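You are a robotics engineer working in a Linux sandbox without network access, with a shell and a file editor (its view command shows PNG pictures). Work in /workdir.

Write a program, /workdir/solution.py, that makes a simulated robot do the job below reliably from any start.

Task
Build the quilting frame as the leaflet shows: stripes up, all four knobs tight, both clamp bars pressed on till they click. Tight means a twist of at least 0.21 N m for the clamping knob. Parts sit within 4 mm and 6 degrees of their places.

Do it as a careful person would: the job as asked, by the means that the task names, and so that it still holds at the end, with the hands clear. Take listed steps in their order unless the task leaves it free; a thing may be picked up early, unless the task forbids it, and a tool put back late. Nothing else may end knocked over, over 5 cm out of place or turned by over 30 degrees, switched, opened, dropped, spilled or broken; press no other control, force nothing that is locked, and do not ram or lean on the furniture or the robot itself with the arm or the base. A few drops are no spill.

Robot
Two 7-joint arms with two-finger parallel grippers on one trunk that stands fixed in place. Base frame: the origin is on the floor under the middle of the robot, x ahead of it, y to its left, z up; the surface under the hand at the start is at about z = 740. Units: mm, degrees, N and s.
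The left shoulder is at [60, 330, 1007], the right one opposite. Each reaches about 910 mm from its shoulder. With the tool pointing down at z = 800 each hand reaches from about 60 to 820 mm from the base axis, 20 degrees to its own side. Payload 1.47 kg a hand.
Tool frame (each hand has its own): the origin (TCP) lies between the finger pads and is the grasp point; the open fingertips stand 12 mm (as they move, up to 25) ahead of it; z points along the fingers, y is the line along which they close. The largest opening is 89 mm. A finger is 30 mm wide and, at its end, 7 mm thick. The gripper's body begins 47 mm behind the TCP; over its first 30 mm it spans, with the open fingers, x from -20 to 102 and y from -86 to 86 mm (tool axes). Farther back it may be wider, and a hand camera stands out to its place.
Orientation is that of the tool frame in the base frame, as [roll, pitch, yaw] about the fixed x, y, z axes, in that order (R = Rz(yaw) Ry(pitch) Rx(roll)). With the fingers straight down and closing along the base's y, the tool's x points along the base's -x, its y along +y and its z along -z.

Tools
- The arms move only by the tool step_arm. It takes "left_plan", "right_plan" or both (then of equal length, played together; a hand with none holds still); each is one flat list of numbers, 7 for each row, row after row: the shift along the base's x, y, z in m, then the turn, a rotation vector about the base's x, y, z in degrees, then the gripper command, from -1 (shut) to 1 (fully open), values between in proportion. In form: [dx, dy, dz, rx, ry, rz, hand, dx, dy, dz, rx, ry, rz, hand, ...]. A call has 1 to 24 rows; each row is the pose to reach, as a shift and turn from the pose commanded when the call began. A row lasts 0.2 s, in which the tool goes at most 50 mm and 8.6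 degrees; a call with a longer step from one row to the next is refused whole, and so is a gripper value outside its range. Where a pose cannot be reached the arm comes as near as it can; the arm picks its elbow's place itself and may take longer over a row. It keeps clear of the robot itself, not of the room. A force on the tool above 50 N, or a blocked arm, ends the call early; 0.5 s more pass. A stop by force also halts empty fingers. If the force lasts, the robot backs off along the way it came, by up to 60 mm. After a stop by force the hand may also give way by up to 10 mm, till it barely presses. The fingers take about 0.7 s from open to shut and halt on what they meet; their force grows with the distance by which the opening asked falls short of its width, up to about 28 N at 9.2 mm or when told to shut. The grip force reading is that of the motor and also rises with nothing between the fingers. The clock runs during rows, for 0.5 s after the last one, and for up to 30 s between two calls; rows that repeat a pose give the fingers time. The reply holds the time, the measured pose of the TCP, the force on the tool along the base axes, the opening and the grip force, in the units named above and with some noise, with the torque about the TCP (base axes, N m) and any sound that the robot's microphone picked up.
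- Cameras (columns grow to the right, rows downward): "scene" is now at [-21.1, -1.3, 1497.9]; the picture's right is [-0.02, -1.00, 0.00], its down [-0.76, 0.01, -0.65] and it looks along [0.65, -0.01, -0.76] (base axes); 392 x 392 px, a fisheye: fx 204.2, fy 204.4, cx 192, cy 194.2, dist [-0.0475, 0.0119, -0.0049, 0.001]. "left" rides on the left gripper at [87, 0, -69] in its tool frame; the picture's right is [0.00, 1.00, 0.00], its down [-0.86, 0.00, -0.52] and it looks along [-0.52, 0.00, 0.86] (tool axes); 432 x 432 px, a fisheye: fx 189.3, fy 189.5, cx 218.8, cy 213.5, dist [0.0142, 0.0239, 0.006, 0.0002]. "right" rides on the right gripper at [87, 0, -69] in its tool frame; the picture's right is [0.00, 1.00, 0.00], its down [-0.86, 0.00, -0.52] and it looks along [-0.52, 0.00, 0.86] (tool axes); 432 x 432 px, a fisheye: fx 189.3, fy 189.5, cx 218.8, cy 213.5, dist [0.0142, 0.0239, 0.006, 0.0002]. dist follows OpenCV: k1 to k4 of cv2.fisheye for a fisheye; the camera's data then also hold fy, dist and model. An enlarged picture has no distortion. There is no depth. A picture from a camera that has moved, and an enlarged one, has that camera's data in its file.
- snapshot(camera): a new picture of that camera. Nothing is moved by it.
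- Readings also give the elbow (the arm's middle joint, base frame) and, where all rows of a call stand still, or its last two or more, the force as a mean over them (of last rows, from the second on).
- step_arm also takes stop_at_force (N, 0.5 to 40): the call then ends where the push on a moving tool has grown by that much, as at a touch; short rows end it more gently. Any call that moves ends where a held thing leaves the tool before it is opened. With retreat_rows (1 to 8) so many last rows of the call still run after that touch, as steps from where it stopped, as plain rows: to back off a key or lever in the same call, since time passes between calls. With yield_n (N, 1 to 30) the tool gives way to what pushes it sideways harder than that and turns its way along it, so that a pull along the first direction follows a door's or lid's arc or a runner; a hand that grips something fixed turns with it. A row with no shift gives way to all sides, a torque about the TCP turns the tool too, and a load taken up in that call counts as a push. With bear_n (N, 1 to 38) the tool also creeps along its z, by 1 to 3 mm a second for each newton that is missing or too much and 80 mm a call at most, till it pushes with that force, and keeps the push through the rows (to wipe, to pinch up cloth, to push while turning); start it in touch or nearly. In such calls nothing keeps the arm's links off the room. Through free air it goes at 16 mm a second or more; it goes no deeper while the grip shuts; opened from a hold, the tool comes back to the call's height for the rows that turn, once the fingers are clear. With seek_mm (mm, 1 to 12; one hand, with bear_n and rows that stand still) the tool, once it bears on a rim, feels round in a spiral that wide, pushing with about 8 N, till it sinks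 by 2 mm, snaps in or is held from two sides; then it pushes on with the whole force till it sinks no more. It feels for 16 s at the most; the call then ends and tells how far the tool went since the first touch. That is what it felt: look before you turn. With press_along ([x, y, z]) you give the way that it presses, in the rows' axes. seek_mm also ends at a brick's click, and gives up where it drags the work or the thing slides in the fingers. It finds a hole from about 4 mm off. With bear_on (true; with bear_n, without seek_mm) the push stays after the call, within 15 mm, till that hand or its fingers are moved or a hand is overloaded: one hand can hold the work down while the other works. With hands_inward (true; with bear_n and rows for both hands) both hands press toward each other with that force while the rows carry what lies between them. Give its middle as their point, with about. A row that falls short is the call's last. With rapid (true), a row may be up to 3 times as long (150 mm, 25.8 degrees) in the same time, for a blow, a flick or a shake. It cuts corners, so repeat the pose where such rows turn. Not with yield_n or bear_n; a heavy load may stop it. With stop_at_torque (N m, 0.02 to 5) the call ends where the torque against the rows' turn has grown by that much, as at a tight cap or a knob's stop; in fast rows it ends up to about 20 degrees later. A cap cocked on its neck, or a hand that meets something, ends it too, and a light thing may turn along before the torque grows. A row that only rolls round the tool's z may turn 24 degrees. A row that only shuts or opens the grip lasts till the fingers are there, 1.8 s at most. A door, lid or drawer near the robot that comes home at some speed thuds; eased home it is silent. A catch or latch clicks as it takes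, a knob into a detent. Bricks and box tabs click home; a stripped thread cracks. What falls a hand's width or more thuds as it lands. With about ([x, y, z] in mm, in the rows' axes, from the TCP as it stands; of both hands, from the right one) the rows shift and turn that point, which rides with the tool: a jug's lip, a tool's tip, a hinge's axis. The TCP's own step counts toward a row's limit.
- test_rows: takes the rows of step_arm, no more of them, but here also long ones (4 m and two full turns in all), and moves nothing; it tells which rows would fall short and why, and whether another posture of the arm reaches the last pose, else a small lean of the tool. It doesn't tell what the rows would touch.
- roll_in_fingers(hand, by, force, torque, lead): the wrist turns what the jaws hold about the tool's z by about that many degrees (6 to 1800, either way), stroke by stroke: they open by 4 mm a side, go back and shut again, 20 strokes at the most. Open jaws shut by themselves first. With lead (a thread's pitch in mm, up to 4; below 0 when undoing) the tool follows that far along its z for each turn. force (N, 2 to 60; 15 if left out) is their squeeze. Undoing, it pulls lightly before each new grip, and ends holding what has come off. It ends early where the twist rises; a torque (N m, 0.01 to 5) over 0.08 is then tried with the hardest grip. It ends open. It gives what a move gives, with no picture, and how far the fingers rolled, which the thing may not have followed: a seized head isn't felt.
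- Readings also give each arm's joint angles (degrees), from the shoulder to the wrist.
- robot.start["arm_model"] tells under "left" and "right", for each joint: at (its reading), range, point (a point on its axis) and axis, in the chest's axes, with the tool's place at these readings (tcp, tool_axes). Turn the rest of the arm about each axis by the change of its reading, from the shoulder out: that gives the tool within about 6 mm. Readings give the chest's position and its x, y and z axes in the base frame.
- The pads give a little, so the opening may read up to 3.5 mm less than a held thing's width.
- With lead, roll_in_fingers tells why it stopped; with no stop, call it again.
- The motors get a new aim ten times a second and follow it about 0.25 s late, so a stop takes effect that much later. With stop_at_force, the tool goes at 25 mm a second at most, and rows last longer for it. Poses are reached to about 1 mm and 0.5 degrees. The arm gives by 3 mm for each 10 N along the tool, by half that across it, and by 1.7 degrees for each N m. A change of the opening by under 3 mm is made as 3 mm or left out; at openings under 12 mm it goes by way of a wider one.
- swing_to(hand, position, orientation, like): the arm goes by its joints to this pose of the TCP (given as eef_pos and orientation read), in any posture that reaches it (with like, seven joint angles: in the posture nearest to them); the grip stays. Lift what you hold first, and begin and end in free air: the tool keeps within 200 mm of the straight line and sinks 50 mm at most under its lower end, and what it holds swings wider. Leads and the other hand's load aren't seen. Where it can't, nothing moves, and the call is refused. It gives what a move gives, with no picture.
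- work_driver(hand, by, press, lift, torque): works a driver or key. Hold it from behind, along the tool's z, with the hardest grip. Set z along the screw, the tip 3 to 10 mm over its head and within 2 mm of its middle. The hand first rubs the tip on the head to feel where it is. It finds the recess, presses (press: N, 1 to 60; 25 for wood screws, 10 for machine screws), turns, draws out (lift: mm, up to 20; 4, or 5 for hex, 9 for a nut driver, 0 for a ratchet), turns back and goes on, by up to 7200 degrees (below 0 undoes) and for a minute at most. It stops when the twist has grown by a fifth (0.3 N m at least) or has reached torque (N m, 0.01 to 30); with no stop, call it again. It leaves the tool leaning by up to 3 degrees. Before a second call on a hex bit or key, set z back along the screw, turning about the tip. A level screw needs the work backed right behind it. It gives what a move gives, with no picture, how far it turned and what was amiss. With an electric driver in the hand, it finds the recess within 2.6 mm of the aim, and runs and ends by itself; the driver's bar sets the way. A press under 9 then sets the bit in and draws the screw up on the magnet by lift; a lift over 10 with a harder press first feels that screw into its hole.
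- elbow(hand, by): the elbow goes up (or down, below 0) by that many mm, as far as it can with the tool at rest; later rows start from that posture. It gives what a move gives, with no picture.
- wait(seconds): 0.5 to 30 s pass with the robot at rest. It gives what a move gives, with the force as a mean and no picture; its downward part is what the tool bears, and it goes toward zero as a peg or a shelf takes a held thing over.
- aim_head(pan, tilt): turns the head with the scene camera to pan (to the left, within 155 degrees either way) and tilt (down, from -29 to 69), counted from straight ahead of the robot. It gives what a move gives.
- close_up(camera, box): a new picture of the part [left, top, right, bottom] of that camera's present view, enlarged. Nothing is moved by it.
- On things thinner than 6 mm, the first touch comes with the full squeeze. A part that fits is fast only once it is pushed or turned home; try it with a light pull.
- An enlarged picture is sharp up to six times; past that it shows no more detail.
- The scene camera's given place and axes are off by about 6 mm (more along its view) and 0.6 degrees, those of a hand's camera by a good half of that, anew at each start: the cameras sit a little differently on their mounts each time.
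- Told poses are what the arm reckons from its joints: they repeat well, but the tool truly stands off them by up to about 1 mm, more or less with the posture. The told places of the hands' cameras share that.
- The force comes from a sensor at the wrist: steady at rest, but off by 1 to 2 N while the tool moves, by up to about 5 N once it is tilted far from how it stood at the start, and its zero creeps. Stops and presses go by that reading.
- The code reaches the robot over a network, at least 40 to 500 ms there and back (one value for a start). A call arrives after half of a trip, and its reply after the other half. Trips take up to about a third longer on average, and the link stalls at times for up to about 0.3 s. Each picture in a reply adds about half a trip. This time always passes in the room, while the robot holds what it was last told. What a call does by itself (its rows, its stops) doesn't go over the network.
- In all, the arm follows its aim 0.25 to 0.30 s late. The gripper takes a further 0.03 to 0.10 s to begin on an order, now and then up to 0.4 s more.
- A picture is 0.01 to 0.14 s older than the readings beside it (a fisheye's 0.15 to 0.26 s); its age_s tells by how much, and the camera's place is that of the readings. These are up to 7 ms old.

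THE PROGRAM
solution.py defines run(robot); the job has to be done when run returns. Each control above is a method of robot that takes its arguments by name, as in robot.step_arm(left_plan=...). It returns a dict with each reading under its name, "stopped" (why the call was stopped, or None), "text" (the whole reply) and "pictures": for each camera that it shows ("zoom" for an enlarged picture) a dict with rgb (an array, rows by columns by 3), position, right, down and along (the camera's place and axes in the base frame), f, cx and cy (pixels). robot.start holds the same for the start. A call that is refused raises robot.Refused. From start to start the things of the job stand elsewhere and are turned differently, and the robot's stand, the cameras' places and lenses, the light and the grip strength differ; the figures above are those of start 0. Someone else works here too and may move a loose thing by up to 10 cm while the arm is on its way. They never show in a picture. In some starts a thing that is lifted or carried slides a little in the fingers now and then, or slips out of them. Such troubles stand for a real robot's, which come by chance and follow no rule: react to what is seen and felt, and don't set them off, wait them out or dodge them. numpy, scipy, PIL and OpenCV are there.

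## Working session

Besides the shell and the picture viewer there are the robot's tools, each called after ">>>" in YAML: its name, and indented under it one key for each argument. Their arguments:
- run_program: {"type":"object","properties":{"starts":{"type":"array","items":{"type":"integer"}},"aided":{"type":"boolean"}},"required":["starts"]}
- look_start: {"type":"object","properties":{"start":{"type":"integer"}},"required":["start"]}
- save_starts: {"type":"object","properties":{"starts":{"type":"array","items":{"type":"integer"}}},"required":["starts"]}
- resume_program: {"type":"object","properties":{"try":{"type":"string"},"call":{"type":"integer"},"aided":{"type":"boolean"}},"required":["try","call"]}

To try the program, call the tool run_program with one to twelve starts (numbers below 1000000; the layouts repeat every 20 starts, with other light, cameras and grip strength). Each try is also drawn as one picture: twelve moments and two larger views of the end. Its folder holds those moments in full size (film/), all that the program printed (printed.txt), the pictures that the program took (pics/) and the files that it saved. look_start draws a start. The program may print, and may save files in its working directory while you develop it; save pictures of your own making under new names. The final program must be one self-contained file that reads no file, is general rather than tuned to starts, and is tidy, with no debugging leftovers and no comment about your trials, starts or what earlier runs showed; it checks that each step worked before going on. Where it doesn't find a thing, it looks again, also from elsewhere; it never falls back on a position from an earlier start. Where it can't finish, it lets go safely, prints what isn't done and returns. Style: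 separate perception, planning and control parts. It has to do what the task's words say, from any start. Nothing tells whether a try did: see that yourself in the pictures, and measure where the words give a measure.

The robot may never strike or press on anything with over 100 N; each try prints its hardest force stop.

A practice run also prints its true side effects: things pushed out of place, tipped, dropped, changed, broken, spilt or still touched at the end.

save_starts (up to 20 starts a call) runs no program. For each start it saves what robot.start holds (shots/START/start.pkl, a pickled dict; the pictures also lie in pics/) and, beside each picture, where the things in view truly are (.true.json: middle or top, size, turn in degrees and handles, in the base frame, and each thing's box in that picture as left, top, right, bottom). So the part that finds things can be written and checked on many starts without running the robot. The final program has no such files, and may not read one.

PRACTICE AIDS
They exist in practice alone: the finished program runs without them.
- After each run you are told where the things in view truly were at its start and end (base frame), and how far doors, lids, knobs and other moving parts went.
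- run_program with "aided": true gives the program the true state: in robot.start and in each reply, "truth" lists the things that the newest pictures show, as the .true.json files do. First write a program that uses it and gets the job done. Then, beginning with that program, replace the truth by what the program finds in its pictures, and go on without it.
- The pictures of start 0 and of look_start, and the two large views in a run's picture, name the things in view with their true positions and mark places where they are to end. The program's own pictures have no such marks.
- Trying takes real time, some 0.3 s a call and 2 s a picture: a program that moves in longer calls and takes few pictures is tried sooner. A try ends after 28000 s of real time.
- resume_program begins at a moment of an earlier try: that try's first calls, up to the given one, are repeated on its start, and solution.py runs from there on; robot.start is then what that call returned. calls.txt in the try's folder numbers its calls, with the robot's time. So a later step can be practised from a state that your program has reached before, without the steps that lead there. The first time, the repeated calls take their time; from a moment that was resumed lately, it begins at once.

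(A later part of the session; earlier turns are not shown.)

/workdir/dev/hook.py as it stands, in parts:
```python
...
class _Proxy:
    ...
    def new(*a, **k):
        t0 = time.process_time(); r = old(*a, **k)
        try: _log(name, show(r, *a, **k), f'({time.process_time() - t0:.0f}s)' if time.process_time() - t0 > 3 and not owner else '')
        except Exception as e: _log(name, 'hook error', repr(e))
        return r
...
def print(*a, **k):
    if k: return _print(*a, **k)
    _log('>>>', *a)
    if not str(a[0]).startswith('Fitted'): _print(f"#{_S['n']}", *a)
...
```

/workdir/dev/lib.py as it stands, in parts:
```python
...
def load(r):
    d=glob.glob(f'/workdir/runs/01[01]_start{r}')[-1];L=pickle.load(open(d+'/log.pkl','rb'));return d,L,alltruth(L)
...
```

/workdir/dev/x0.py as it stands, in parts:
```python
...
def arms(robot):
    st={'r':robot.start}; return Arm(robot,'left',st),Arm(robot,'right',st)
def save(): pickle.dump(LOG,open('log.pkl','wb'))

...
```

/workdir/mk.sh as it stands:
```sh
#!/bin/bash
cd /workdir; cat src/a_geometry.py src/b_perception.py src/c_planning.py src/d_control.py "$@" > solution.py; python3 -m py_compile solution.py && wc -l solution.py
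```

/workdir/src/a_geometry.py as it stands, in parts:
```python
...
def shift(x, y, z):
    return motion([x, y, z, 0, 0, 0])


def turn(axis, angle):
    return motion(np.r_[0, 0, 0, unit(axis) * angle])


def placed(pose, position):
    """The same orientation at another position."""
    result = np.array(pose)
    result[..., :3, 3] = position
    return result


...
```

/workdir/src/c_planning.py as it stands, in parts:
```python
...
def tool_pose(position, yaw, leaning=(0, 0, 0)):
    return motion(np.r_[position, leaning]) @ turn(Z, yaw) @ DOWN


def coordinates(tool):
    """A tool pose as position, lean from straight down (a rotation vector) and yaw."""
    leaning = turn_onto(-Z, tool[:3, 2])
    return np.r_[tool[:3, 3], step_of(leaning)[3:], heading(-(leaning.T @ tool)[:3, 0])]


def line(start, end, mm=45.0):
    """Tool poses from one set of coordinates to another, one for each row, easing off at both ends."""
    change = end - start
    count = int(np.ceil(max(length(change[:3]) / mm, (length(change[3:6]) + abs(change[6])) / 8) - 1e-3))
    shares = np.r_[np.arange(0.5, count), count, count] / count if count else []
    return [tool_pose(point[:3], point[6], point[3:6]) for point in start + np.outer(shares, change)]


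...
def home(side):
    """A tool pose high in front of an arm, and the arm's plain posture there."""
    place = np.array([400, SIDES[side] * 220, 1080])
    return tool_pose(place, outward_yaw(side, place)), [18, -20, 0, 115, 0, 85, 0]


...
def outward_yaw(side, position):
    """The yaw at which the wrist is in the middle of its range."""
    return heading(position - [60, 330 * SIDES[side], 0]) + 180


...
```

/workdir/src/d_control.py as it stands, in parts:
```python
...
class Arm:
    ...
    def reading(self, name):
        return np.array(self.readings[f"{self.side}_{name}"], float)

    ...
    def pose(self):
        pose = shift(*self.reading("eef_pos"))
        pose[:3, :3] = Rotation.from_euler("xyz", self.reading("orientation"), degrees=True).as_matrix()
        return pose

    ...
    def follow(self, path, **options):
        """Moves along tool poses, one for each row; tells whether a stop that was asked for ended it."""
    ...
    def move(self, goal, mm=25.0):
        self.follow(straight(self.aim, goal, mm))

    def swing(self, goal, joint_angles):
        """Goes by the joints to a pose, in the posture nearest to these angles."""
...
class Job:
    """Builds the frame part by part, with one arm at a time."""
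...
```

>>> run_program:
  starts: [4,5,7,8,9,13,14,17,18,19]
  aided: true

```text
start 4: the program ran to its end; ended at 1178 s after 819 calls; force stops 0; side effects: none; picture: runs/016_start4/film.png
truly, at the start (base frame, mm): frame base middle [412.0, -54.0, 759.0], turned -90.0 degrees; frame leg middle [472.0, 136.0, 802.0], turned -90.0 degrees; frame leg middle [472.0, -244.0, 802.0], turned -90.0 degrees; frame leg middle [397.0, 136.0, 802.0], turned -90.0 degrees; frame leg middle [397.0, -244.0, 802.0], turned -90.0 degrees; short rail middle [407.0, 196.0, 754.0], turned 0.0 degrees; striped long rail middle [252.0, 292.0, 754.0], turned 89.0 degrees; short rail middle [407.0, -304.0, 754.0], turned 0.0 degrees; striped long rail middle [367.0, -364.0, 754.0], turned 0.0 degrees; clamping knob middle [302.0, 144.0, 756.0], turned 12.0 degrees; clamping knob middle [346.0, -260.0, 756.0], turned -93.0 degrees; clamping knob middle [217.0, 107.0, 756.0], turned -63.0 degrees; clamping knob middle [284.0, -37.0, 756.0], turned 162.0 degrees; clamp bar middle [380.0, 346.0, 756.0], turned -151.0 degrees; clamp bar middle [296.0, -419.0, 763.0], turned 6.0 degrees; bar rest middle [387.0, 321.0, 755.0], turned -90.0 degrees
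truly, at the end (base frame, mm): frame base middle [412.0, -55.0, 759.0], turned -90.0 degrees; frame leg middle [485.0, 59.0, 808.0], turned -91.0 degrees; frame leg middle [341.0, 60.0, 808.0], turned -92.0 degrees; short rail middle [413.0, 60.0, 835.0], turned 0.0 degrees; striped long rail middle [341.0, -55.0, 847.0], turned 90.0 degrees; short rail middle [411.0, -169.0, 835.0], turned 0.0 degrees; striped long rail middle [484.0, -56.0, 847.0], turned 89.0 degrees; clamping knob middle [485.0, 59.0, 861.0], turned 157.0 degrees; clamping knob middle [341.0, 60.0, 861.0], turned 42.0 degrees; clamping knob middle [339.0, -170.0, 861.0], turned 176.0 degrees; clamp bar middle [484.0, -56.0, 855.0], turned 89.0 degrees; clamp bar middle [341.0, -55.0, 855.0], turned 90.0 degrees; bar rest middle [387.0, -429.0, 755.0], turned -90.0 degrees; bar rest middle [387.0, 321.0, 755.0], turned -90.0 degrees
#550 Setback: stopped in row 24 (right hand): the arm was blocked (forearm on something outside); the commanded pose is now the measured one.
#819 The quilting frame is built.

start 5: the program ran to its end; ended at 1492 s after 919 calls; force stops 0; side effects: none; picture: runs/016_start5/film.png
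truly, at the start (base frame, mm): frame base middle [518.0, -37.0, 759.0], turned -89.0 degrees; frame leg middle [576.0, 153.0, 802.0], turned -89.0 degrees; frame leg middle [580.0, -227.0, 802.0], turned -89.0 degrees; frame leg middle [501.0, 152.0, 802.0], turned -89.0 degrees; frame leg middle [505.0, -228.0, 802.0], turned -89.0 degrees; short rail middle [566.0, 221.0, 754.0], turned 175.0 degrees; striped long rail middle [470.0, 272.0, 754.0], turned 1.0 degrees; short rail middle [516.0, -287.0, 754.0], turned 1.0 degrees; striped long rail middle [542.0, -336.0, 754.0], turned -177.0 degrees; clamping knob middle [307.0, -117.0, 753.0], turned -69.0 degrees; clamping knob middle [376.0, -47.0, 756.0], turned 151.0 degrees; clamping knob middle [322.0, -51.0, 756.0], turned -90.0 degrees; clamping knob middle [334.0, -229.0, 756.0], turned -169.0 degrees; clamp bar middle [489.0, 370.0, 756.0], turned 161.0 degrees; clamp bar middle [501.0, -458.0, 751.0], turned 177.0 degrees; bar rest middle [489.0, 337.0, 755.0], turned -89.0 degrees
truly, at the end (base frame, mm): frame base middle [520.0, -36.0, 759.0], turned -90.0 degrees; frame leg middle [592.0, 79.0, 808.0], turned -91.0 degrees; frame leg middle [447.0, 78.0, 808.0], turned -91.0 degrees; short rail middle [519.0, 79.0, 835.0], turned -179.0 degrees; striped long rail middle [447.0, -37.0, 847.0], turned -90.0 degrees; short rail middle [520.0, -152.0, 835.0], turned 0.0 degrees; striped long rail middle [592.0, -36.0, 847.0], turned -90.0 degrees; clamping knob middle [448.0, -152.0, 861.0], turned 129.0 degrees; clamping knob middle [592.0, 79.0, 861.0], turned -101.0 degrees; clamping knob middle [447.0, 78.0, 861.0], turned 36.0 degrees; clamp bar middle [447.0, -37.0, 855.0], turned 90.0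 degrees; clamp bar middle [592.0, -36.0, 855.0], turned -90.0 degrees; bar rest middle [489.0, 337.0, 755.0], turned -89.0 degrees; bar rest middle [497.0, -413.0, 755.0], turned -89.0 degrees
#7 Setback: stopped in row 9 (right hand): the arm was blocked (forearm on something outside); the commanded pose is now the measured one.
#13 Setback: stopped in row 9 (right hand): the arm was blocked (forearm on something outside); the commanded pose is now the measured one.
#19 Setback: stopped in row 10 (right hand): the arm was blocked (forearm on something outside); the commanded pose is now the measured one.
#25 Setback: stopped in row 10 (right hand): the arm was blocked (forearm on something outside); the commanded pose is now the measured one.
#31 Setback: stopped in row 11 (right hand): the arm was blocked (forearm on something outside); the commanded pose is now the measured one.
#214 Setback: a short rail is not where it was.
#346 Setback: the hand can't get above a long rail.
#672 Setback: stopped in row 9 (right hand): the arm was blocked (forearm on something outside); the commanded pose is now the measured one.
#919 The quilting frame is built.

start 7: the program ran to its end; ended at 1301 s after 778 calls; force stops 0; side effects: none; picture: runs/016_start7/film.png
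truly, at the start (base frame, mm): frame base middle [573.0, -28.0, 759.0], turned -90.0 degrees; frame leg middle [633.0, 162.0, 802.0], turned -90.0 degrees; frame leg middle [633.0, -218.0, 802.0], turned -90.0 degrees; frame leg middle [558.0, 162.0, 802.0], turned -90.0 degrees; frame leg middle [558.0, -218.0, 802.0], turned -90.0 degrees; short rail middle [424.0, 206.0, 754.0], turned -2.0 degrees; striped long rail middle [528.0, 282.0, 754.0], turned 0.0 degrees; short rail middle [568.0, -278.0, 754.0], turned 0.0 degrees; striped long rail middle [672.0, -329.0, 754.0], turned 176.0 degrees; clamping knob middle [599.0, 216.0, 756.0], turned 133.0 degrees; clamping knob middle [380.0, -192.0, 756.0], turned 34.0 degrees; clamping knob middle [399.0, 7.0, 756.0], turned -19.0 degrees; clamping knob middle [507.0, -209.0, 756.0], turned -17.0 degrees; clamp bar middle [476.0, 397.0, 757.0], turned 51.0 degrees; clamp bar middle [518.0, -458.0, 754.0], turned 27.0 degrees; bar rest middle [548.0, 347.0, 755.0], turned -90.0 degrees
truly, at the end (base frame, mm): frame base middle [575.0, -28.0, 759.0], turned -90.0 degrees; frame leg middle [647.0, 87.0, 808.0], turned -92.0 degrees; frame leg middle [503.0, 87.0, 808.0], turned -91.0 degrees; short rail middle [574.0, 87.0, 835.0], turned 1.0 degrees; striped long rail middle [503.0, -28.0, 847.0], turned -90.0 degrees; short rail middle [576.0, -143.0, 835.0], turned 0.0 degrees; striped long rail middle [647.0, -28.0, 847.0], turned -90.0 degrees; clamping knob middle [647.0, 87.0, 861.0], turned -111.0 degrees; clamping knob middle [503.0, 87.0, 861.0], turned 122.0 degrees; clamp bar middle [647.0, -28.0, 855.0], turned -90.0 degrees; clamp bar middle [503.0, -28.0, 855.0], turned 90.0 degrees; bar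 rest middle [548.0, -403.0, 755.0], turned -90.0 degrees; bar rest middle [548.0, 347.0, 755.0], turned -90.0 degrees
#7 Setback: stopped in row 11 (right hand): the arm was blocked (forearm on something outside); the commanded pose is now the measured one.
#778 The quilting frame is built.

start 8: the program ran to its end; ended at 2338 s after 1518 calls; force stops 1, the hardest at 50 N; side effects: none; picture: runs/016_start8/film.png
truly, at the start (base frame, mm): frame base middle [527.0, -23.0, 759.0], turned -90.0 degrees; frame leg middle [586.0, 168.0, 802.0], turned -90.0 degrees; frame leg middle [588.0, -212.0, 802.0], turned -90.0 degrees; frame leg middle [511.0, 167.0, 802.0], turned -90.0 degrees; frame leg middle [513.0, -213.0, 802.0], turned -90.0 degrees; short rail middle [521.0, 227.0, 754.0], turned 0.0 degrees; striped long rail middle [481.0, 287.0, 754.0], turned 0.0 degrees; short rail middle [524.0, -273.0, 754.0], turned 0.0 degrees; striped long rail middle [484.0, -333.0, 754.0], turned 0.0 degrees; clamping knob middle [332.0, -249.0, 756.0], turned -26.0 degrees; clamping knob middle [376.0, -120.0, 756.0], turned -34.0 degrees; clamping knob middle [385.0, 89.0, 756.0], turned -130.0 degrees; clamping knob middle [418.0, -202.0, 756.0], turned -79.0 degrees; clamp bar middle [561.0, 392.0, 754.0], turned 156.0 degrees; clamp bar middle [456.0, -470.0, 750.0], turned 165.0 degrees; bar rest middle [501.0, 352.0, 755.0], turned -90.0 degrees
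truly, at the end (base frame, mm): frame base middle [530.0, -21.0, 759.0], turned -89.0 degrees; frame leg middle [601.0, 95.0, 808.0], turned -91.0 degrees; frame leg middle [457.0, 93.0, 808.0], turned -91.0 degrees; short rail middle [528.0, 94.0, 835.0], turned 1.0 degrees; striped long rail middle [458.0, -22.0, 847.0], turned -89.0 degrees; short rail middle [531.0, -136.0, 835.0], turned 0.0 degrees; striped long rail middle [602.0, -21.0, 847.0], turned 91.0 degrees; clamping knob middle [460.0, -137.0, 861.0], turned 109.0 degrees; clamping knob middle [457.0, 93.0, 861.0], turned 66.0 degrees; clamping knob middle [604.0, -135.0, 861.0], turned 131.0 degrees; clamp bar middle [561.0, 392.0, 754.0], turned 156.0 degrees; clamp bar middle [596.0, -25.0, 863.0], turned -89.0 degrees; bar rest middle [501.0, 352.0, 755.0], turned -90.0 degrees; bar rest middle [504.0, -398.0, 755.0], turned -90.0 degrees
#725 Setback: the clamp bar does not click.
#858 Setback: the clamp bar does not click.
#1041 Setback: the clamp bar does not click.
#1224 Setback: the clamp bar does not click.
#1247 Setback: the fingers did not close on the clamp bar.
#1270 Setback: the fingers did not close on the clamp bar.
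#1295 Setback: the fingers did not close on the clamp bar.
#1320 Setback: the fingers did not close on the clamp bar.
#1343 Setback: the fingers did not close on the clamp bar.
#1374 Setback: the clamp bar does not click.
#1458 Setback: the clamp bar does not click.
#1514 Setback: the clamp bar does not click.
#1518 Not done: 2 x clamp bar

start 9: the program ran to its end; ended at 1079 s after 811 calls; force stops 0; side effects: none; picture: runs/016_start9/film.png
truly, at the start (base frame, mm): frame base middle [516.0, -103.0, 759.0], turned -92.0 degrees; frame leg middle [581.0, 86.0, 802.0], turned -92.0 degrees; frame leg middle [571.0, -294.0, 802.0], turned -92.0 degrees; frame leg middle [506.0, 88.0, 802.0], turned -92.0 degrees; frame leg middle [496.0, -292.0, 802.0], turned -92.0 degrees; short rail middle [518.0, 147.0, 754.0], turned -2.0 degrees; striped long rail middle [480.0, 208.0, 754.0], turned -2.0 degrees; short rail middle [505.0, -352.0, 754.0], turned -2.0 degrees; striped long rail middle [463.0, -411.0, 754.0], turned -2.0 degrees; clamping knob middle [325.0, -6.0, 756.0], turned 43.0 degrees; clamping knob middle [330.0, 90.0, 756.0], turned -14.0 degrees; clamping knob middle [414.0, -304.0, 756.0], turned 133.0 degrees; clamping knob middle [324.0, -207.0, 756.0], turned 31.0 degrees; clamp bar middle [537.0, 327.0, 750.0], turned 16.0 degrees; clamp bar middle [459.0, -543.0, 748.0], turned -164.0 degrees; red project board middle [471.0, -102.0, 744.0], turned -92.0 degrees
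truly, at the end (base frame, mm): frame base middle [518.0, -103.0, 759.0], turned -91.0 degrees; frame leg middle [593.0, 11.0, 808.0], turned -93.0 degrees; frame leg middle [449.0, 14.0, 808.0], turned -93.0 degrees; short rail middle [520.0, 12.0, 835.0], turned -1.0 degrees; striped long rail middle [446.0, -101.0, 847.0], turned -91.0 degrees; short rail middle [515.0, -218.0, 835.0], turned -1.0 degrees; striped long rail middle [590.0, -105.0, 847.0], turned 89.0 degrees; clamping knob middle [449.0, 14.0, 861.0], turned 174.0 degrees; clamping knob middle [593.0, 11.0, 861.0], turned 125.0 degrees; clamp bar middle [446.0, -101.0, 855.0], turned -91.0 degrees; clamp bar middle [590.0, -105.0, 855.0], turned -91.0 degrees; bar rest middle [481.0, -477.0, 755.0], turned -92.0 degrees; bar rest middle [502.0, 272.0, 755.0], turned -91.0 degrees
#646 A fitted knob is not seen in its place.
#646 A fitted knob is not seen in its place.
#689 Setback: the hand can't get above a clamp bar.
#811 The quilting frame is built.

start 13: the program ran to its end; ended at 492 s after 699 calls; force stops 0; side effects: none; picture: runs/016_start13/film.png
truly, at the start (base frame, mm): frame base middle [423.0, -163.0, 759.0], turned -89.0 degrees; frame leg middle [480.0, 28.0, 802.0], turned -89.0 degrees; frame leg middle [486.0, -352.0, 802.0], turned -89.0 degrees; frame leg middle [405.0, 27.0, 802.0], turned -89.0 degrees; frame leg middle [411.0, -353.0, 802.0], turned -89.0 degrees; short rail middle [456.0, 95.0, 754.0], turned -5.0 degrees; striped long rail middle [262.0, 183.0, 754.0], turned 91.0 degrees; short rail middle [315.0, -415.0, 754.0], turned -5.0 degrees; striped long rail middle [383.0, -473.0, 754.0], turned 1.0 degrees; clamping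 knob middle [299.0, -208.0, 756.0], turned -7.0 degrees; clamping knob middle [211.0, -21.0, 753.0], turned -93.0 degrees; clamping knob middle [214.0, -274.0, 753.0], turned -87.0 degrees; clamping knob middle [266.0, -131.0, 756.0], turned 86.0 degrees; clamp bar middle [500.0, 225.0, 758.0], turned -174.0 degrees; clamp bar middle [478.0, -577.0, 754.0], turned -135.0 degrees; bar rest middle [392.0, 212.0, 755.0], turned -89.0 degrees
truly, at the end (base frame, mm): frame base middle [423.0, -163.0, 759.0], turned -89.0 degrees; frame leg middle [493.0, -47.0, 808.0], turned -89.0 degrees; frame leg middle [497.0, -276.0, 808.0], turned -89.0 degrees; frame leg middle [349.0, -49.0, 808.0], turned -89.0 degrees; frame leg middle [353.0, -279.0, 808.0], turned -89.0 degrees; short rail middle [422.0, -48.0, 835.0], turned 0.0 degrees; striped long rail middle [351.0, -163.0, 847.0], turned 91.0 degrees; clamping knob middle [299.0, -208.0, 756.0], turned -7.0 degrees; clamping knob middle [250.0, -14.0, 756.0], turned 126.0 degrees; clamping knob middle [214.0, -274.0, 753.0], turned -87.0 degrees; clamping knob middle [266.0, -131.0, 756.0], turned 86.0 degrees; clamp bar middle [500.0, 225.0, 758.0], turned -174.0 degrees; clamp bar middle [478.0, -577.0, 754.0], turned -135.0 degrees; red project board middle [378.0, -164.0, 744.0], turned -89.0 degrees; bar rest middle [404.0, -538.0, 755.0], turned -89.0 degrees
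#182 Setback: the short rail has left the fingers.
#414 Setback: the hand has no way to take a knob.
#423 A fitted long rail is not seen in its place.
#423 A fitted long rail is not seen in its place.
#447 Setback: the left arm can't get out of the way.
#456 A fitted short rail is not seen in its place.
#456 A fitted short rail is not seen in its place.
#480 Setback: the left arm can't get out of the way.
#489 A fitted leg is not seen in its place.
#489 A fitted leg is not seen in its place.
#489 A fitted leg is not seen in its place.
#489 A fitted leg is not seen in its place.
#513 Setback: the left arm can't get out of the way.
#538 Setback: the left arm can't get out of the way.
#563 Setback: the left arm can't get out of the way.
#588 Setback: the left arm can't get out of the way.
#605 Setback: the hand can't get above a leg.
#622 Setback: the hand can't get above a leg.
#623 Setback: the hand can't get above a leg.
#648 Setback: the left arm can't get out of the way.
#673 Setback: the left arm can't get out of the way.
#699 The left arm is not parked: the left arm can't get out of the way.
#699 Not done: 4 x leg, 2 x short rail, 2 x long rail, 4 x knob, 2 x clamp bar

start 14: the program ran to its end; ended at 1264 s after 775 calls; force stops 0; side effects: none; picture: runs/016_start14/film.png
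truly, at the start (base frame, mm): frame base middle [418.0, -52.0, 759.0], turned -90.0 degrees; frame leg middle [478.0, 138.0, 802.0], turned -90.0 degrees; frame leg middle [478.0, -242.0, 802.0], turned -90.0 degrees; frame leg middle [403.0, 138.0, 802.0], turned -90.0 degrees; frame leg middle [403.0, -242.0, 802.0], turned -90.0 degrees; short rail middle [413.0, 198.0, 754.0], turned 0.0 degrees; striped long rail middle [373.0, 258.0, 754.0], turned 0.0 degrees; short rail middle [413.0, -302.0, 754.0], turned 0.0 degrees; striped long rail middle [374.0, -362.0, 754.0], turned 0.0 degrees; clamping knob middle [243.0, -24.0, 756.0], turned -166.0 degrees; clamping knob middle [233.0, 200.0, 756.0], turned -102.0 degrees; clamping knob middle [254.0, 60.0, 756.0], turned 137.0 degrees; clamping knob middle [249.0, -219.0, 756.0], turned -45.0 degrees; clamp bar middle [452.0, 368.0, 756.0], turned 81.0 degrees; clamp bar middle [373.0, -452.0, 757.0], turned -38.0 degrees; red project board middle [373.0, -52.0, 744.0], turned -90.0 degrees
truly, at the end (base frame, mm): frame base middle [419.0, -51.0, 759.0], turned -89.0 degrees; frame leg middle [489.0, 65.0, 808.0], turned 179.0 degrees; frame leg middle [346.0, 63.0, 808.0], turned -91.0 degrees; short rail middle [417.0, 64.0, 835.0], turned 1.0 degrees; striped long rail middle [347.0, -52.0, 847.0], turned -89.0 degrees; short rail middle [420.0, -166.0, 835.0], turned 1.0 degrees; striped long rail middle [491.0, -50.0, 847.0], turned 91.0 degrees; clamping knob middle [489.0, 65.0, 861.0], turned -14.0 degrees; clamping knob middle [346.0, 63.0, 861.0], turned -65.0 degrees; clamping knob middle [349.0, -167.0, 861.0], turned 81.0 degrees; clamp bar middle [491.0, -50.0, 855.0], turned -89.0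 degrees; clamp bar middle [347.0, -52.0, 855.0], turned 91.0 degrees; bar rest middle [392.0, -427.0, 755.0], turned -90.0 degrees; bar rest middle [393.0, 323.0, 755.0], turned -90.0 degrees
#7 Setback: stopped in row 11 (right hand): the arm was blocked (forearm on something outside); the commanded pose is now the measured one.
#122 Setback: stopped in row 19 (right hand): the arm was blocked (forearm on something outside); the commanded pose is now the measured one.
#775 The quilting frame is built.

start 17: the program ran to its end; ended at 1225 s after 826 calls; force stops 0; side effects: none; picture: runs/016_start17/film.png
truly, at the start (base frame, mm): frame base middle [563.0, -80.0, 759.0], turned -91.0 degrees; frame leg middle [625.0, 110.0, 802.0], turned -91.0 degrees; frame leg middle [621.0, -270.0, 802.0], turned -91.0 degrees; frame leg middle [550.0, 110.0, 802.0], turned -91.0 degrees; frame leg middle [546.0, -270.0, 802.0], turned -91.0 degrees; short rail middle [500.0, 171.0, 754.0], turned -6.0 degrees; striped long rail middle [521.0, 231.0, 754.0], turned -1.0 degrees; short rail middle [555.0, -330.0, 754.0], turned -1.0 degrees; striped long rail middle [603.0, -511.0, 746.0], turned 2.0 degrees; clamping knob middle [407.0, -274.0, 756.0], turned 56.0 degrees; clamping knob middle [376.0, -157.0, 756.0], turned 83.0 degrees; clamping knob middle [473.0, -270.0, 756.0], turned -172.0 degrees; clamping knob middle [411.0, -334.0, 756.0], turned 27.0 degrees; clamp bar middle [475.0, 348.0, 756.0], turned 127.0 degrees; clamp bar middle [547.0, -396.0, 758.0], turned 10.0 degrees; bar rest middle [542.0, 296.0, 755.0], turned -91.0 degrees
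truly, at the end (base frame, mm): frame base middle [565.0, -78.0, 759.0], turned -91.0 degrees; frame leg middle [640.0, 35.0, 808.0], turned -93.0 degrees; frame leg middle [496.0, 38.0, 808.0], turned -93.0 degrees; short rail middle [567.0, 36.0, 835.0], turned -1.0 degrees; striped long rail middle [493.0, -78.0, 847.0], turned -91.0 degrees; short rail middle [563.0, -194.0, 835.0], turned -1.0 degrees; striped long rail middle [637.0, -81.0, 847.0], turned 89.0 degrees; clamping knob middle [496.0, 38.0, 861.0], turned -161.0 degrees; clamping knob middle [640.0, 35.0, 861.0], turned -8.0 degrees; clamping knob middle [490.0, -192.0, 861.0], turned 161.0 degrees; clamp bar middle [493.0, -78.0, 855.0], turned 89.0 degrees; clamp bar middle [637.0, -81.0, 855.0], turned 89.0 degrees; bar rest middle [534.0, -454.0, 755.0], turned -91.0 degrees; bar rest middle [542.0, 296.0, 755.0], turned -91.0 degrees
#106 Setback: stopped in row 13 (right hand): the arm was blocked (forearm on something outside); the commanded pose is now the measured one.
#197 Setback: the short rail has left the fingers.
#698 A fitted knob is not seen in its place.
#698 A fitted knob is not seen in its place.
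#698 A fitted knob is not seen in its place.
#826 The quilting frame is built.

start 18: the program ran to its end; ended at 1337 s after 862 calls; force stops 0; side effects: none; picture: runs/016_start18/film.png
truly, at the start (base frame, mm): frame base middle [468.0, 30.0, 759.0], turned -89.0 degrees; frame leg middle [526.0, 220.0, 802.0], turned -89.0 degrees; frame leg middle [530.0, -160.0, 802.0], turned -89.0 degrees; frame leg middle [451.0, 219.0, 802.0], turned -89.0 degrees; frame leg middle [455.0, -161.0, 802.0], turned -89.0 degrees; short rail middle [409.0, 277.0, 754.0], turned 180.0 degrees; striped long rail middle [531.0, 336.0, 754.0], turned 0.0 degrees; short rail middle [465.0, -221.0, 754.0], turned 1.0 degrees; striped long rail middle [426.0, -281.0, 754.0], turned 1.0 degrees; clamping knob middle [248.0, 106.0, 755.0], turned 84.0 degrees; clamping knob middle [386.0, -158.0, 756.0], turned 103.0 degrees; clamping knob middle [340.0, 177.0, 756.0], turned 105.0 degrees; clamping knob middle [319.0, -169.0, 756.0], turned -90.0 degrees; clamp bar middle [472.0, 449.0, 750.0], turned -177.0 degrees; clamp bar middle [476.0, -337.0, 763.0], turned 165.0 degrees; red project board middle [423.0, 29.0, 744.0], turned -89.0 degrees
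truly, at the end (base frame, mm): frame base middle [468.0, 29.0, 759.0], turned -90.0 degrees; frame leg middle [539.0, 145.0, 808.0], turned -91.0 degrees; frame leg middle [541.0, -85.0, 808.0], turned -91.0 degrees; frame leg middle [395.0, 144.0, 808.0], turned -90.0 degrees; short rail middle [466.0, 144.0, 835.0], turned -179.0 degrees; striped long rail middle [540.0, 30.0, 847.0], turned -89.0 degrees; short rail middle [470.0, -85.0, 835.0], turned 1.0 degrees; striped long rail middle [396.0, 28.0, 847.0], turned 91.0 degrees; clamping knob middle [539.0, 145.0, 861.0], turned 77.0 degrees; clamping knob middle [541.0, -85.0, 861.0], turned -150.0 degrees; clamping knob middle [395.0, 144.0, 861.0], turned -104.0 degrees; clamping knob middle [397.0, -86.0, 861.0], turned 56.0 degrees; clamp bar middle [540.0, 30.0, 855.0], turned 91.0 degrees; clamp bar middle [396.0, 28.0, 855.0], turned 91.0 degrees; bar rest middle [439.0, 404.0, 755.0], turned -89.0 degrees; bar rest middle [447.0, -353.0, 755.0], turned -85.0 degrees
#616 Setback: a knob is not where it was.
#862 The quilting frame is built.

start 19: the program ran to its end; ended at 1750 s after 1412 calls; force stops 0; side effects: none; picture: runs/016_start19/film.png
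truly, at the start (base frame, mm): frame base middle [473.0, -128.0, 759.0], turned -90.0 degrees; frame leg middle [533.0, 62.0, 802.0], turned -90.0 degrees; frame leg middle [533.0, -318.0, 802.0], turned -90.0 degrees; frame leg middle [458.0, 62.0, 802.0], turned -90.0 degrees; frame leg middle [458.0, -318.0, 802.0], turned -90.0 degrees; short rail middle [527.0, 131.0, 754.0], turned -8.0 degrees; striped long rail middle [428.0, 182.0, 754.0], turned 0.0 degrees; short rail middle [468.0, -378.0, 754.0], turned 0.0 degrees; striped long rail middle [428.0, -438.0, 754.0], turned 0.0 degrees; clamping knob middle [265.0, -82.0, 753.0], turned 144.0 degrees; clamping knob middle [326.0, -350.0, 756.0], turned 118.0 degrees; clamping knob middle [264.0, -212.0, 752.0], turned -58.0 degrees; clamping knob middle [341.0, -104.0, 756.0], turned -44.0 degrees; clamp bar middle [522.0, 262.0, 764.0], turned -18.0 degrees; clamp bar middle [388.0, -547.0, 759.0], turned 123.0 degrees; bar rest middle [448.0, 247.0, 755.0], turned -90.0 degrees
truly, at the end (base frame, mm): 
#1330 Setback: a knob is not where it was.
#1343 Setback: the frame is not where it was.
#1349 Setback: the frame is not where it was.
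#1355 Setback: the frame is not where it was.
#1363 Setback: the frame is not where it was.
#1369 Setback: the frame is not where it was.
#1377 Setback: the frame is not where it was.
#1383 Setback: the frame is not where it was.
#1389 Setback: the frame is not where it was.
#1396 Setback: the frame is not where it was.
#1403 Setback: the frame is not where it was.
#1409 Setback: the frame is not where it was.
#1412 Not done: 4 x knob, 2 x clamp bar
```

```bash
cd /workdir && python3 - <<'E'
import pickle, numpy as np, glob
np.set_printoptions(precision=0, suppress=True, linewidth=200)
for run in (4,5,7,14,17):
    R=pickle.load(open(f'runs/016_start{run}/replies.pkl','rb'))
    for i,(n,kw,r) in enumerate(R):
        if isinstance(r,dict) and 'blocked' in (r.get('stopped') or ''):
            p=[x for x in R[:i] if isinstance(x[2],dict) and 'right_eef_pos' in x[2]][-1][2]
            print(run,i,'from',np.array(p['right_eef_pos']),'at',np.array(r['right_eef_pos']),np.array(r['right_orientation']),np.array(r['right_joint angles']),'elbow',np.array(r['right_elbow']),np.array(r['right_ft_force']))
E
python3 - <<'E'
from PIL import Image
ims=[Image.open(f'/workdir/shots/{s}/pics/000_scene.png') if __import__('os').path.exists(f'/workdir/shots/{s}/pics/000_scene.png') else None for s in (4,5,7,14,17,3)]
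print(ims)
E
ls shots/5 shots/5/pics runs/016_start5/film
```

```text
4 550 from [340.  60. 926.] at [ 330. -424. 1056.] [-180.    1.   63.] [ 47. -57. -39. 133. -33.  97. -44.] elbow [ -67. -518. 1200.] [ 0. -0.  1.]
5 7 from [ 400. -220. 1080.] at [ 353. -413. 1080.] [180.   0.  67.] [ 56. -56. -41. 126. -34. 100. -44.] elbow [ -35. -531. 1205.] [-0.  0. -0.]
5 13 from [ 400. -220. 1080.] at [ 351. -415. 1079.] [-180.   -0.   67.] [ 52. -54. -41. 126. -32.  98. -47.] elbow [ -43. -519. 1212.] [0. 0. 0.]
5 19 from [ 400. -220. 1080.] at [ 347. -434. 1079.] [-180.    0.   72.] [ 52. -56. -42. 126. -34. 100. -53.] elbow [ -47. -525. 1204.] [-0.  0.  0.]
5 25 from [ 400. -220. 1080.] at [ 343. -440. 1077.] [-180.    2.   77.] [ 49. -54. -41. 127. -34.  99. -60.] elbow [ -55. -514. 1211.] [-0. -0. -0.]
5 31 from [ 400. -220. 1080.] at [ 339. -462. 1078.] [-180.    1.   81.] [ 45. -54. -41. 126. -33.  98. -68.] elbow [ -66. -504. 1213.] [-0. -0. -0.]
5 672 from [ 400. -220. 1080.] at [ 356. -397. 1080.] [180.   0.  62.] [ 55. -53. -40. 126. -32.  98. -39.] elbow [ -33. -521. 1215.] [-0.  0. -0.]
7 7 from [ 400. -220. 1080.] at [ 342. -450. 1080.] [-180.   -0.   78.] [ 49. -56. -42. 126. -34. 100. -62.] elbow [ -57. -519. 1205.] [-0.  0.  0.]
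14 7 from [ 400. -220. 1080.] at [ 341. -473. 1080.] [-180.    0.   79.] [ 43. -52. -42. 125. -33.  98. -69.] elbow [ -67. -499. 1216.] [0. 0. 0.]
14 122 from [ 347. -168.  918.] at [ 331. -467. 1058.] [-180.    2.   78.] [ 43. -55. -42. 130. -35.  97. -66.] elbow [ -76. -504. 1206.] [ 0.  0. -0.]
17 106 from [ 400. -220. 1080.] at [ 331. -539. 1078.] [-180.    2.   91.] [ 53. -63. -48. 120. -45. 108. -81.] elbow [ -58. -549. 1171.] [ 0.  0. -0.]
[<PIL.PngImagePlugin.PngImageFile image mode=RGB size=392x392 at 0x7F65E746D6A0>, <PIL.PngImagePlugin.PngImageFile image mode=RGB size=392x392 at 0x7F65E75EDF90>, <PIL.PngImagePlugin.PngImageFile image mode=RGB size=392x392 at 0x7F65E7378910>, <PIL.PngImagePlugin.PngImageFile image mode=RGB size=392x392 at 0x7F65E7492780>, <PIL.PngImagePlugin.PngImageFile image mode=RGB size=392x392 at 0x7F65E74929E0>, <PIL.PngImagePlugin.PngImageFile image mode=RGB size=392x392 at 0x7F65E75B4EF0>]
runs/016_start5/film:
00_0s.png
01_39s.png
02_86s.png
03_150s.png
04_246s.png
05_347s.png
06_537s.png
07_734s.png
08_910s.png
09_1065s.png
10_1318s.png
11_1492s.png

shots/5:
pics
start.pkl

shots/5/pics:
000_left.json
000_left.png
000_left.true.json
000_right.json
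000_right.png
000_right.true.json
000_scene.json
000_scene.png
000_scene.true.json
```

```bash
cd /workdir && python3 - <<'E'
from PIL import Image
W=Image.new('RGB',(1568,1046))
for k,s in enumerate((4,5,7,14,17,3)):
    W.paste(Image.open(f'shots/{s}/pics/000_scene.png').resize((522,522),Image.LANCZOS),((k%3)*522,(k//3)*522))
W.save('m0.png')
E
```

```text
(no output)
```

View /workdir/m0.png

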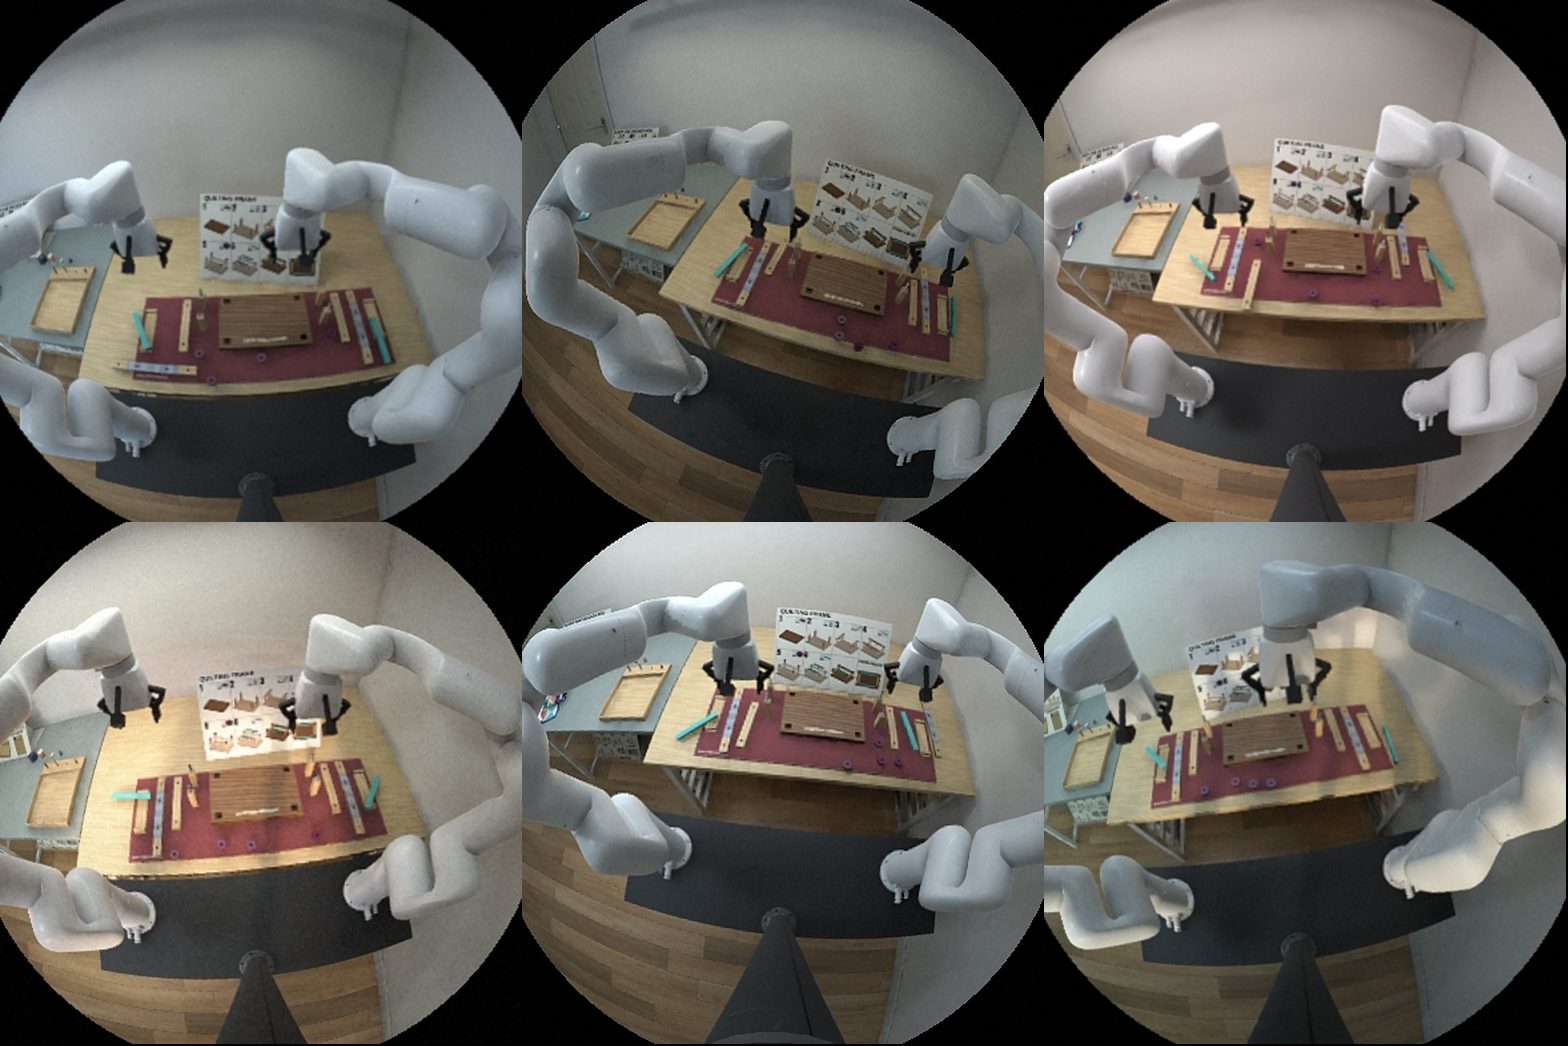

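```bash
cd /workdir && cat > dev/e10.py <<'E'

def run(robot):
    np.set_printoptions(precision=0, suppress=True, linewidth=200)
    job = Job(robot); a = job.arms['right']
    def show(tag): print(tag, a.pose[:3,3], a.reading('joint angles'), a.reading('elbow'), round(a.readings['time_s']))
    def el(by):
        r = robot.elbow(hand='right', by=by); a.readings.update(r); a.aim = a.pose
        show(f'elbow{by}'); print('    ', [l for l in r['text'].split('\n') if not l.startswith(('time_s','left','right_','chest','head','right joints'))])
    show('start')
    goal, like = home('right')
    a.follow(line(coordinates(a.aim), np.r_[goal[:3,3],0,0,0,coordinates(a.aim)[6]])); show('home')
    el(200)
    a.follow([a.aim]*20); show('hold')
    for k in range(2):
        a.move(shift(0,0,-40)@a.aim); a.move(shift(0,0,40)@a.aim); show('updown')
    for k in range(3):
        a.move(shift(-20,-50,0)@a.aim, 45); show('out')
    el(200)
    a.swing(goal, like); show('swing home')
    a.follow([a.aim]*20); show('hold')
    for k in range(2):
        a.move(shift(0,0,-40)@a.aim); a.move(shift(0,0,40)@a.aim); show('updown')
    for k in range(3):
        a.move(shift(-20,-50,0)@a.aim, 45); show('out')
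    place = np.array([330,-500,1060])
    a.swing(tool_pose(place, outward_yaw('right', place)), [-32,-25,0,115,0,88,0]); show('swing park')
    a.follow([a.aim]*20); show('hold')
    for k in range(4):
        a.move(shift(0,0,-40)@a.aim); show('down')
    for k in range(3):
        a.move(placed(turn(Z,30)@a.aim, a.aim[:3,3])); show('turn')
    el(200)
E
./mk.sh dev/e10.py
```

```text
1928 solution.py
```

>>> run_program:
  starts: [5]
  aided: true

```text
start 5: the program ran to its end; ended at 63 s after 30 calls; force stops 0; side effects: none; picture: runs/017_start5/film.png
truly, at the start (base frame, mm): frame base middle [518.0, -37.0, 759.0], turned -89.0 degrees; frame leg middle [576.0, 153.0, 802.0], turned -89.0 degrees; frame leg middle [580.0, -227.0, 802.0], turned -89.0 degrees; frame leg middle [501.0, 152.0, 802.0], turned -89.0 degrees; frame leg middle [505.0, -228.0, 802.0], turned -89.0 degrees; short rail middle [566.0, 221.0, 754.0], turned 175.0 degrees; striped long rail middle [470.0, 272.0, 754.0], turned 1.0 degrees; short rail middle [516.0, -287.0, 754.0], turned 1.0 degrees; striped long rail middle [542.0, -336.0, 754.0], turned -177.0 degrees; clamping knob middle [307.0, -117.0, 753.0], turned -69.0 degrees; clamping knob middle [376.0, -47.0, 756.0], turned 151.0 degrees; clamping knob middle [322.0, -51.0, 756.0], turned -90.0 degrees; clamping knob middle [334.0, -229.0, 756.0], turned -169.0 degrees; clamp bar middle [489.0, 370.0, 756.0], turned 161.0 degrees; clamp bar middle [501.0, -458.0, 751.0], turned 177.0 degrees; bar rest middle [489.0, 337.0, 755.0], turned -89.0 degrees
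truly, at the end (base frame, mm): frame base middle [518.0, -37.0, 759.0], turned -89.0 degrees; frame leg middle [576.0, 153.0, 802.0], turned -89.0 degrees; frame leg middle [580.0, -227.0, 802.0], turned -89.0 degrees; frame leg middle [501.0, 152.0, 802.0], turned -89.0 degrees; frame leg middle [505.0, -228.0, 802.0], turned -89.0 degrees; short rail middle [566.0, 221.0, 754.0], turned 175.0 degrees; striped long rail middle [470.0, 272.0, 754.0], turned 1.0 degrees; short rail middle [516.0, -287.0, 754.0], turned 1.0 degrees; striped long rail middle [542.0, -336.0, 754.0], turned -177.0 degrees; clamping knob middle [307.0, -117.0, 753.0], turned -69.0 degrees; clamping knob middle [376.0, -47.0, 756.0], turned 151.0 degrees; clamping knob middle [322.0, -51.0, 756.0], turned -90.0 degrees; clamping knob middle [334.0, -229.0, 756.0], turned -169.0 degrees; clamp bar middle [489.0, 370.0, 756.0], turned 161.0 degrees; clamp bar middle [501.0, -458.0, 751.0], turned 177.0 degrees; bar rest middle [497.0, -413.0, 755.0], turned -89.0 degrees
1080.] [  92.  -46.  -49.  119.  -33.   94. -129.] [ 107. -514. 1236.] 2
elbow200 [ 400. -220. 1080.] [  52.  -27.  -27.  121.  -12.   84. -150.] [  23. -417. 1289.] 3
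     ['right hand out of reach, approached as far as the arm can: row 1']
hold [ 400. -221. 1080.] [  53.  -27.  -27.  121.  -12.   84. -150.] [  23. -417. 1289.] 8
updown [ 400. -220. 1080.] [  52.  -27.  -26.  121.  -12.   84. -150.] [  23. -416. 1289.] 11
updown [ 400. -220. 1080.] [  52.  -27.  -26.  121.  -12.   84. -150.] [  22. -416. 1290.] 15
out [ 380. -270. 1079.] [  49.  -35.  -27.  126.  -15.   86. -153.] [  -7. -442. 1274.] 16
out [ 360. -320. 1080.] [  45.  -42.  -29.  129.  -19.   89. -157.] [ -36. -461. 1256.] 18
out [ 340. -370. 1080.] [  42.  -48.  -31.  130.  -22.   93. -162.] [ -62. -474. 1237.] 20
elbow200 [ 340. -370. 1080.] [  18.  -41.  -18.  131.  -11.   88. -175.] [ -80. -393. 1262.] 21
     ['right hand out of reach, approached as far as the arm can: row 1']
swing home [ 400. -220. 1080.] [ 17. -23.   1. 121.   0.  82.  -0.] [  -6. -349. 1297.] 26
hold [ 400. -220. 1080.] [ 17. -24.   1. 121.   0.  82.  -0.] [  -6. -349. 1297.] 31
updown [ 400. -220. 1080.] [ 17. -23.   1. 121.   0.  82.  -1.] [  -6. -349. 1297.] 34
updown [ 400. -220. 1080.] [ 16. -24.   1. 121.   0.  82.  -1.] [  -6. -348. 1297.] 37
out [ 380. -270. 1080.] [ 14. -30.  -3. 126.  -1.  84.  -6.] [ -36. -357. 1288.] 39
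out [ 360. -320. 1080.] [ 12. -35.  -7. 129.  -4.  85. -12.] [ -62. -363. 1277.] 41
out [ 340. -370. 1080.] [ 11. -40. -13. 132.  -8.  87. -17.] [ -82. -368. 1266.] 42
swing park [ 330. -500. 1060.] [-32. -31.  -0. 130.  -0.  81.   0.] [ -31. -273. 1285.] 44
hold [ 330. -500. 1060.] [-32. -31.  -0. 130.  -0.  81.   0.] [ -31. -273. 1285.] 49
down [ 330. -500. 1020.] [-32. -31.  -0. 137.  -0.  74.   0.] [ -32. -274. 1284.] 51
down [ 330. -500.  980.] [-32. -30.  -0. 143.  -0.  68.   1.] [ -28. -276. 1286.] 52
down [ 330. -500.  940.] [-31. -28.  -1. 148.  -0.  60.   1.] [ -19. -282. 1290.] 54
down [ 330. -500.  900.] [-31. -25.  -1. 153.  -1.  52.   1.] [  -5. -292. 1295.] 56
turn [ 330. -500.  900.] [-26. -25.  -6. 153.  -4.  52. -27.] [ -12. -302. 1295.] 58
turn [ 330. -500.  900.] [-20. -26. -12. 153.  -7.  52. -55.] [ -19. -313. 1294.] 60
turn [ 330. -500.  900.] [-14. -26. -18. 153. -10.  53. -82.] [ -26. -324. 1292.] 62
elbow200 [ 330. -500.  900.] [-14. -26. -18. 153. -10.  53. -82.] [ -25. -324. 1292.] 63
     ['right hand out of reach, approached as far as the arm can: row 1']
```

```bash
cd /workdir && cat > dev/t_ik.py <<'E'
import pickle, numpy as np, sys
from scipy.spatial.transform import Rotation as Rt
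from scipy.optimize import least_squares
np.set_printoptions(precision=2, suppress=True, linewidth=200)
def fk(m,q):
    R=np.eye(3); t=np.zeros(3); P=[];A=[]
    Rs=Rt.from_rotvec(m['axis']*(q-m['at'])[:,None],degrees=True).as_matrix()
    for p,a,r in zip(m['point'],m['axis'],Rs):
        P.append(R@p+t); A.append(R@a); t=R@(p-r@p)+t; R=R@r
    return R@m['tcp']+t+[0,0,1007], R@m['tool_axes'].T, np.array(P)+[0,0,1007], np.array(A)
def pose(r,s): return np.array(r[s+'_eef_pos']), Rt.from_euler('xyz',r[s+'_orientation'],degrees=True).as_matrix()
def sim(m,q,plan,w):
    q=q.copy(); p0,R0,_,_=fk(m,q)
    for row in plan:
        pt=p0+row[:3]*1000; Rg=Rt.from_rotvec(row[3:6],degrees=True).as_matrix()@R0
        for frac in (0.5,1):
            p,R,P,A=fk(m,q)
            J=np.r_[np.cross(A,p-P).T/1000,A.T]
            e=np.r_[(pt-p)/1000,Rt.from_matrix(Rg@R.T).as_rotvec()]*frac
            q+=np.degrees(w*(J.T@np.linalg.solve((J*w)@J.T+1e-6*np.eye(6),e)))
    return q
data=[]
for run in ('016_start4','016_start5','016_start18','015_start3'):
    R=pickle.load(open(f'runs/{run}/replies.pkl','rb')); am=R[0][2]['arm_model']
    am={s:{k:np.array(v,float) for k,v in am[s].items()} for s in am}
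    last=R[0][2]
    for n,kw,r in R[1:]:
        if not isinstance(r,dict) or 'left_eef_pos' not in r: continue
        if n=='step_arm' and not r['stopped'] and 'out of reach' not in r['text']:
            s='left' if 'left_plan' in kw else 'right'; plan=np.array(kw[s+'_plan']).reshape(-1,7)
            q0,q1=np.array(last[s+'_joint angles']),np.array(r[s+'_joint angles'])
            if abs(q1-q0).max()>30: data.append((am[s],q0,plan,q1,s,np.array(r[s+'_elbow'])))
        last=r
print(len(data))
if __name__=='__main__':
    E=np.array([sim(m,q0,pl,np.ones(7))-q1 for m,q0,pl,q1,s,e in data])
    print('unit weights: median',np.median(abs(E),0),'90%',np.percentile(abs(E),90,0),'max',abs(E).max(0))
    m,q0,pl,q1,s,e=data[3]; print(fk(m,q1)[2][3],e)
    sub=data[::8]
    f=least_squares(lambda lw: np.concatenate([sim(m,q0,pl,np.exp(np.r_[0,lw]))-q1 for m,q0,pl,q1,s,e in sub]),np.zeros(6),loss='soft_l1',max_nfev=8,diff_step=0.02,x_scale=1)
    w=np.exp(np.r_[0,f.x]); print(w)
    E=np.array([sim(m,q0,pl,w)-q1 for m,q0,pl,q1,s,e in data])
    print('median',np.median(abs(E),0),'90%',np.percentile(abs(E),90,0),'max',abs(E).max(0))
    for i in np.argsort(-abs(E).max(1))[:12]: print(data[i][1].round(),data[i][3].round(),E[i].round())
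E
export OMP_NUM_THREADS=1 OPENBLAS_NUM_THREADS=1; time python3 dev/t_ik.py
```

```text
506
unit weights: median [0.86 0.19 0.85 0.17 0.4  0.22 0.33] 90% [3.91 1.   4.2  0.47 1.46 0.81 1.16] max [158.26  93.47 144.09   7.78 142.87  55.26  90.  ]
[  90.93  404.13 1293.63] [  91.1  403.9 1294. ]
[   1.      1.52    1.11 1922.15    0.74    0.72    0.97]
median [1.09 0.23 1.06 0.17 0.42 0.22 0.35] 90% [4.   1.   4.15 0.47 1.57 0.81 1.32] max [158.01  93.47 143.38   7.77 146.3   55.23  92.24]
[ 55. -53. -40. 126. -32.  98. -39.] [  14.   26.   35.   90.  -16.   69. -147.] [ 158.  -70. -143.   -2.  -26.   10.   15.]
[  9. -36.  50. 154.  33.  56.   7.] [ 60.  -6.  34. 172. -82.  52. 164.] [-30. -65.  89.   2. 146. -24. -92.]
[ 14.  10.   8. 111.  -2.  58. 127.] [ 100.   86. -118.  120.   72.  112.  176.] [-82. -93. 127.   7. -71. -52.  51.]
[ 12.  -7.  23. 132.   4.  55.  31.] [101.  57. -84.  84.  57.  89. 175.] [-67. -32. 105.   4. -66. -20.  37.]
[ 15.  -1.   6. 125.   0.  56. 127.] [-59. -56.  82. 108.  55.  86. 172.] [ 88.  61. -61.   5. -58. -24.  40.]
[ 19. -15.  27. 147.  10.  47.  42.] [ 28. -15.  21. 169. -73.  18. 119.] [-31. -14.  49.   7.  74. -15. -51.]
[  57.   -7.  -28.  127.   -4.   60. -129.] [ 151.  -94.  -49.  127.  -67.  124. -175.] [-73.  68.  19.   8.  52. -55. -49.]
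[ 21.  -6.   1. 157.  31.  21. -71.] [ -2.  28.  57. 144. -82.  86.  72.] [-51. -72.  53.   6.  50. -52. -30.]
[ 24.   6.   7. 122.  -1.  52.  31.] [ 96.  40. -66.  87.  37.  77. 175.] [-49. -17.  68.   2. -38.  -9.  23.]
[ 96.  40. -66.  87.  37.  77. 175.] [100.  70. -98.  81.  72. 100. 175.] [ -4. -27.  31.   3. -32. -22.  12.]
[ -2.   6.  36. 126.  -4.  49. 146.] [ -40.   18.   76.  125.  -22.   52. -147.] [ 10.  -7. -11.   1.  10.  -3.  -7.]
[ -2.   6.  36. 126.  -4.  49. 147.] [ -39.   17.   75.  126.  -21.   52. -147.] [ 10.  -7. -11.   0.   9.  -2.  -7.]
real	0m26.717s
user	0m26.590s
sys	0m0.096s
```

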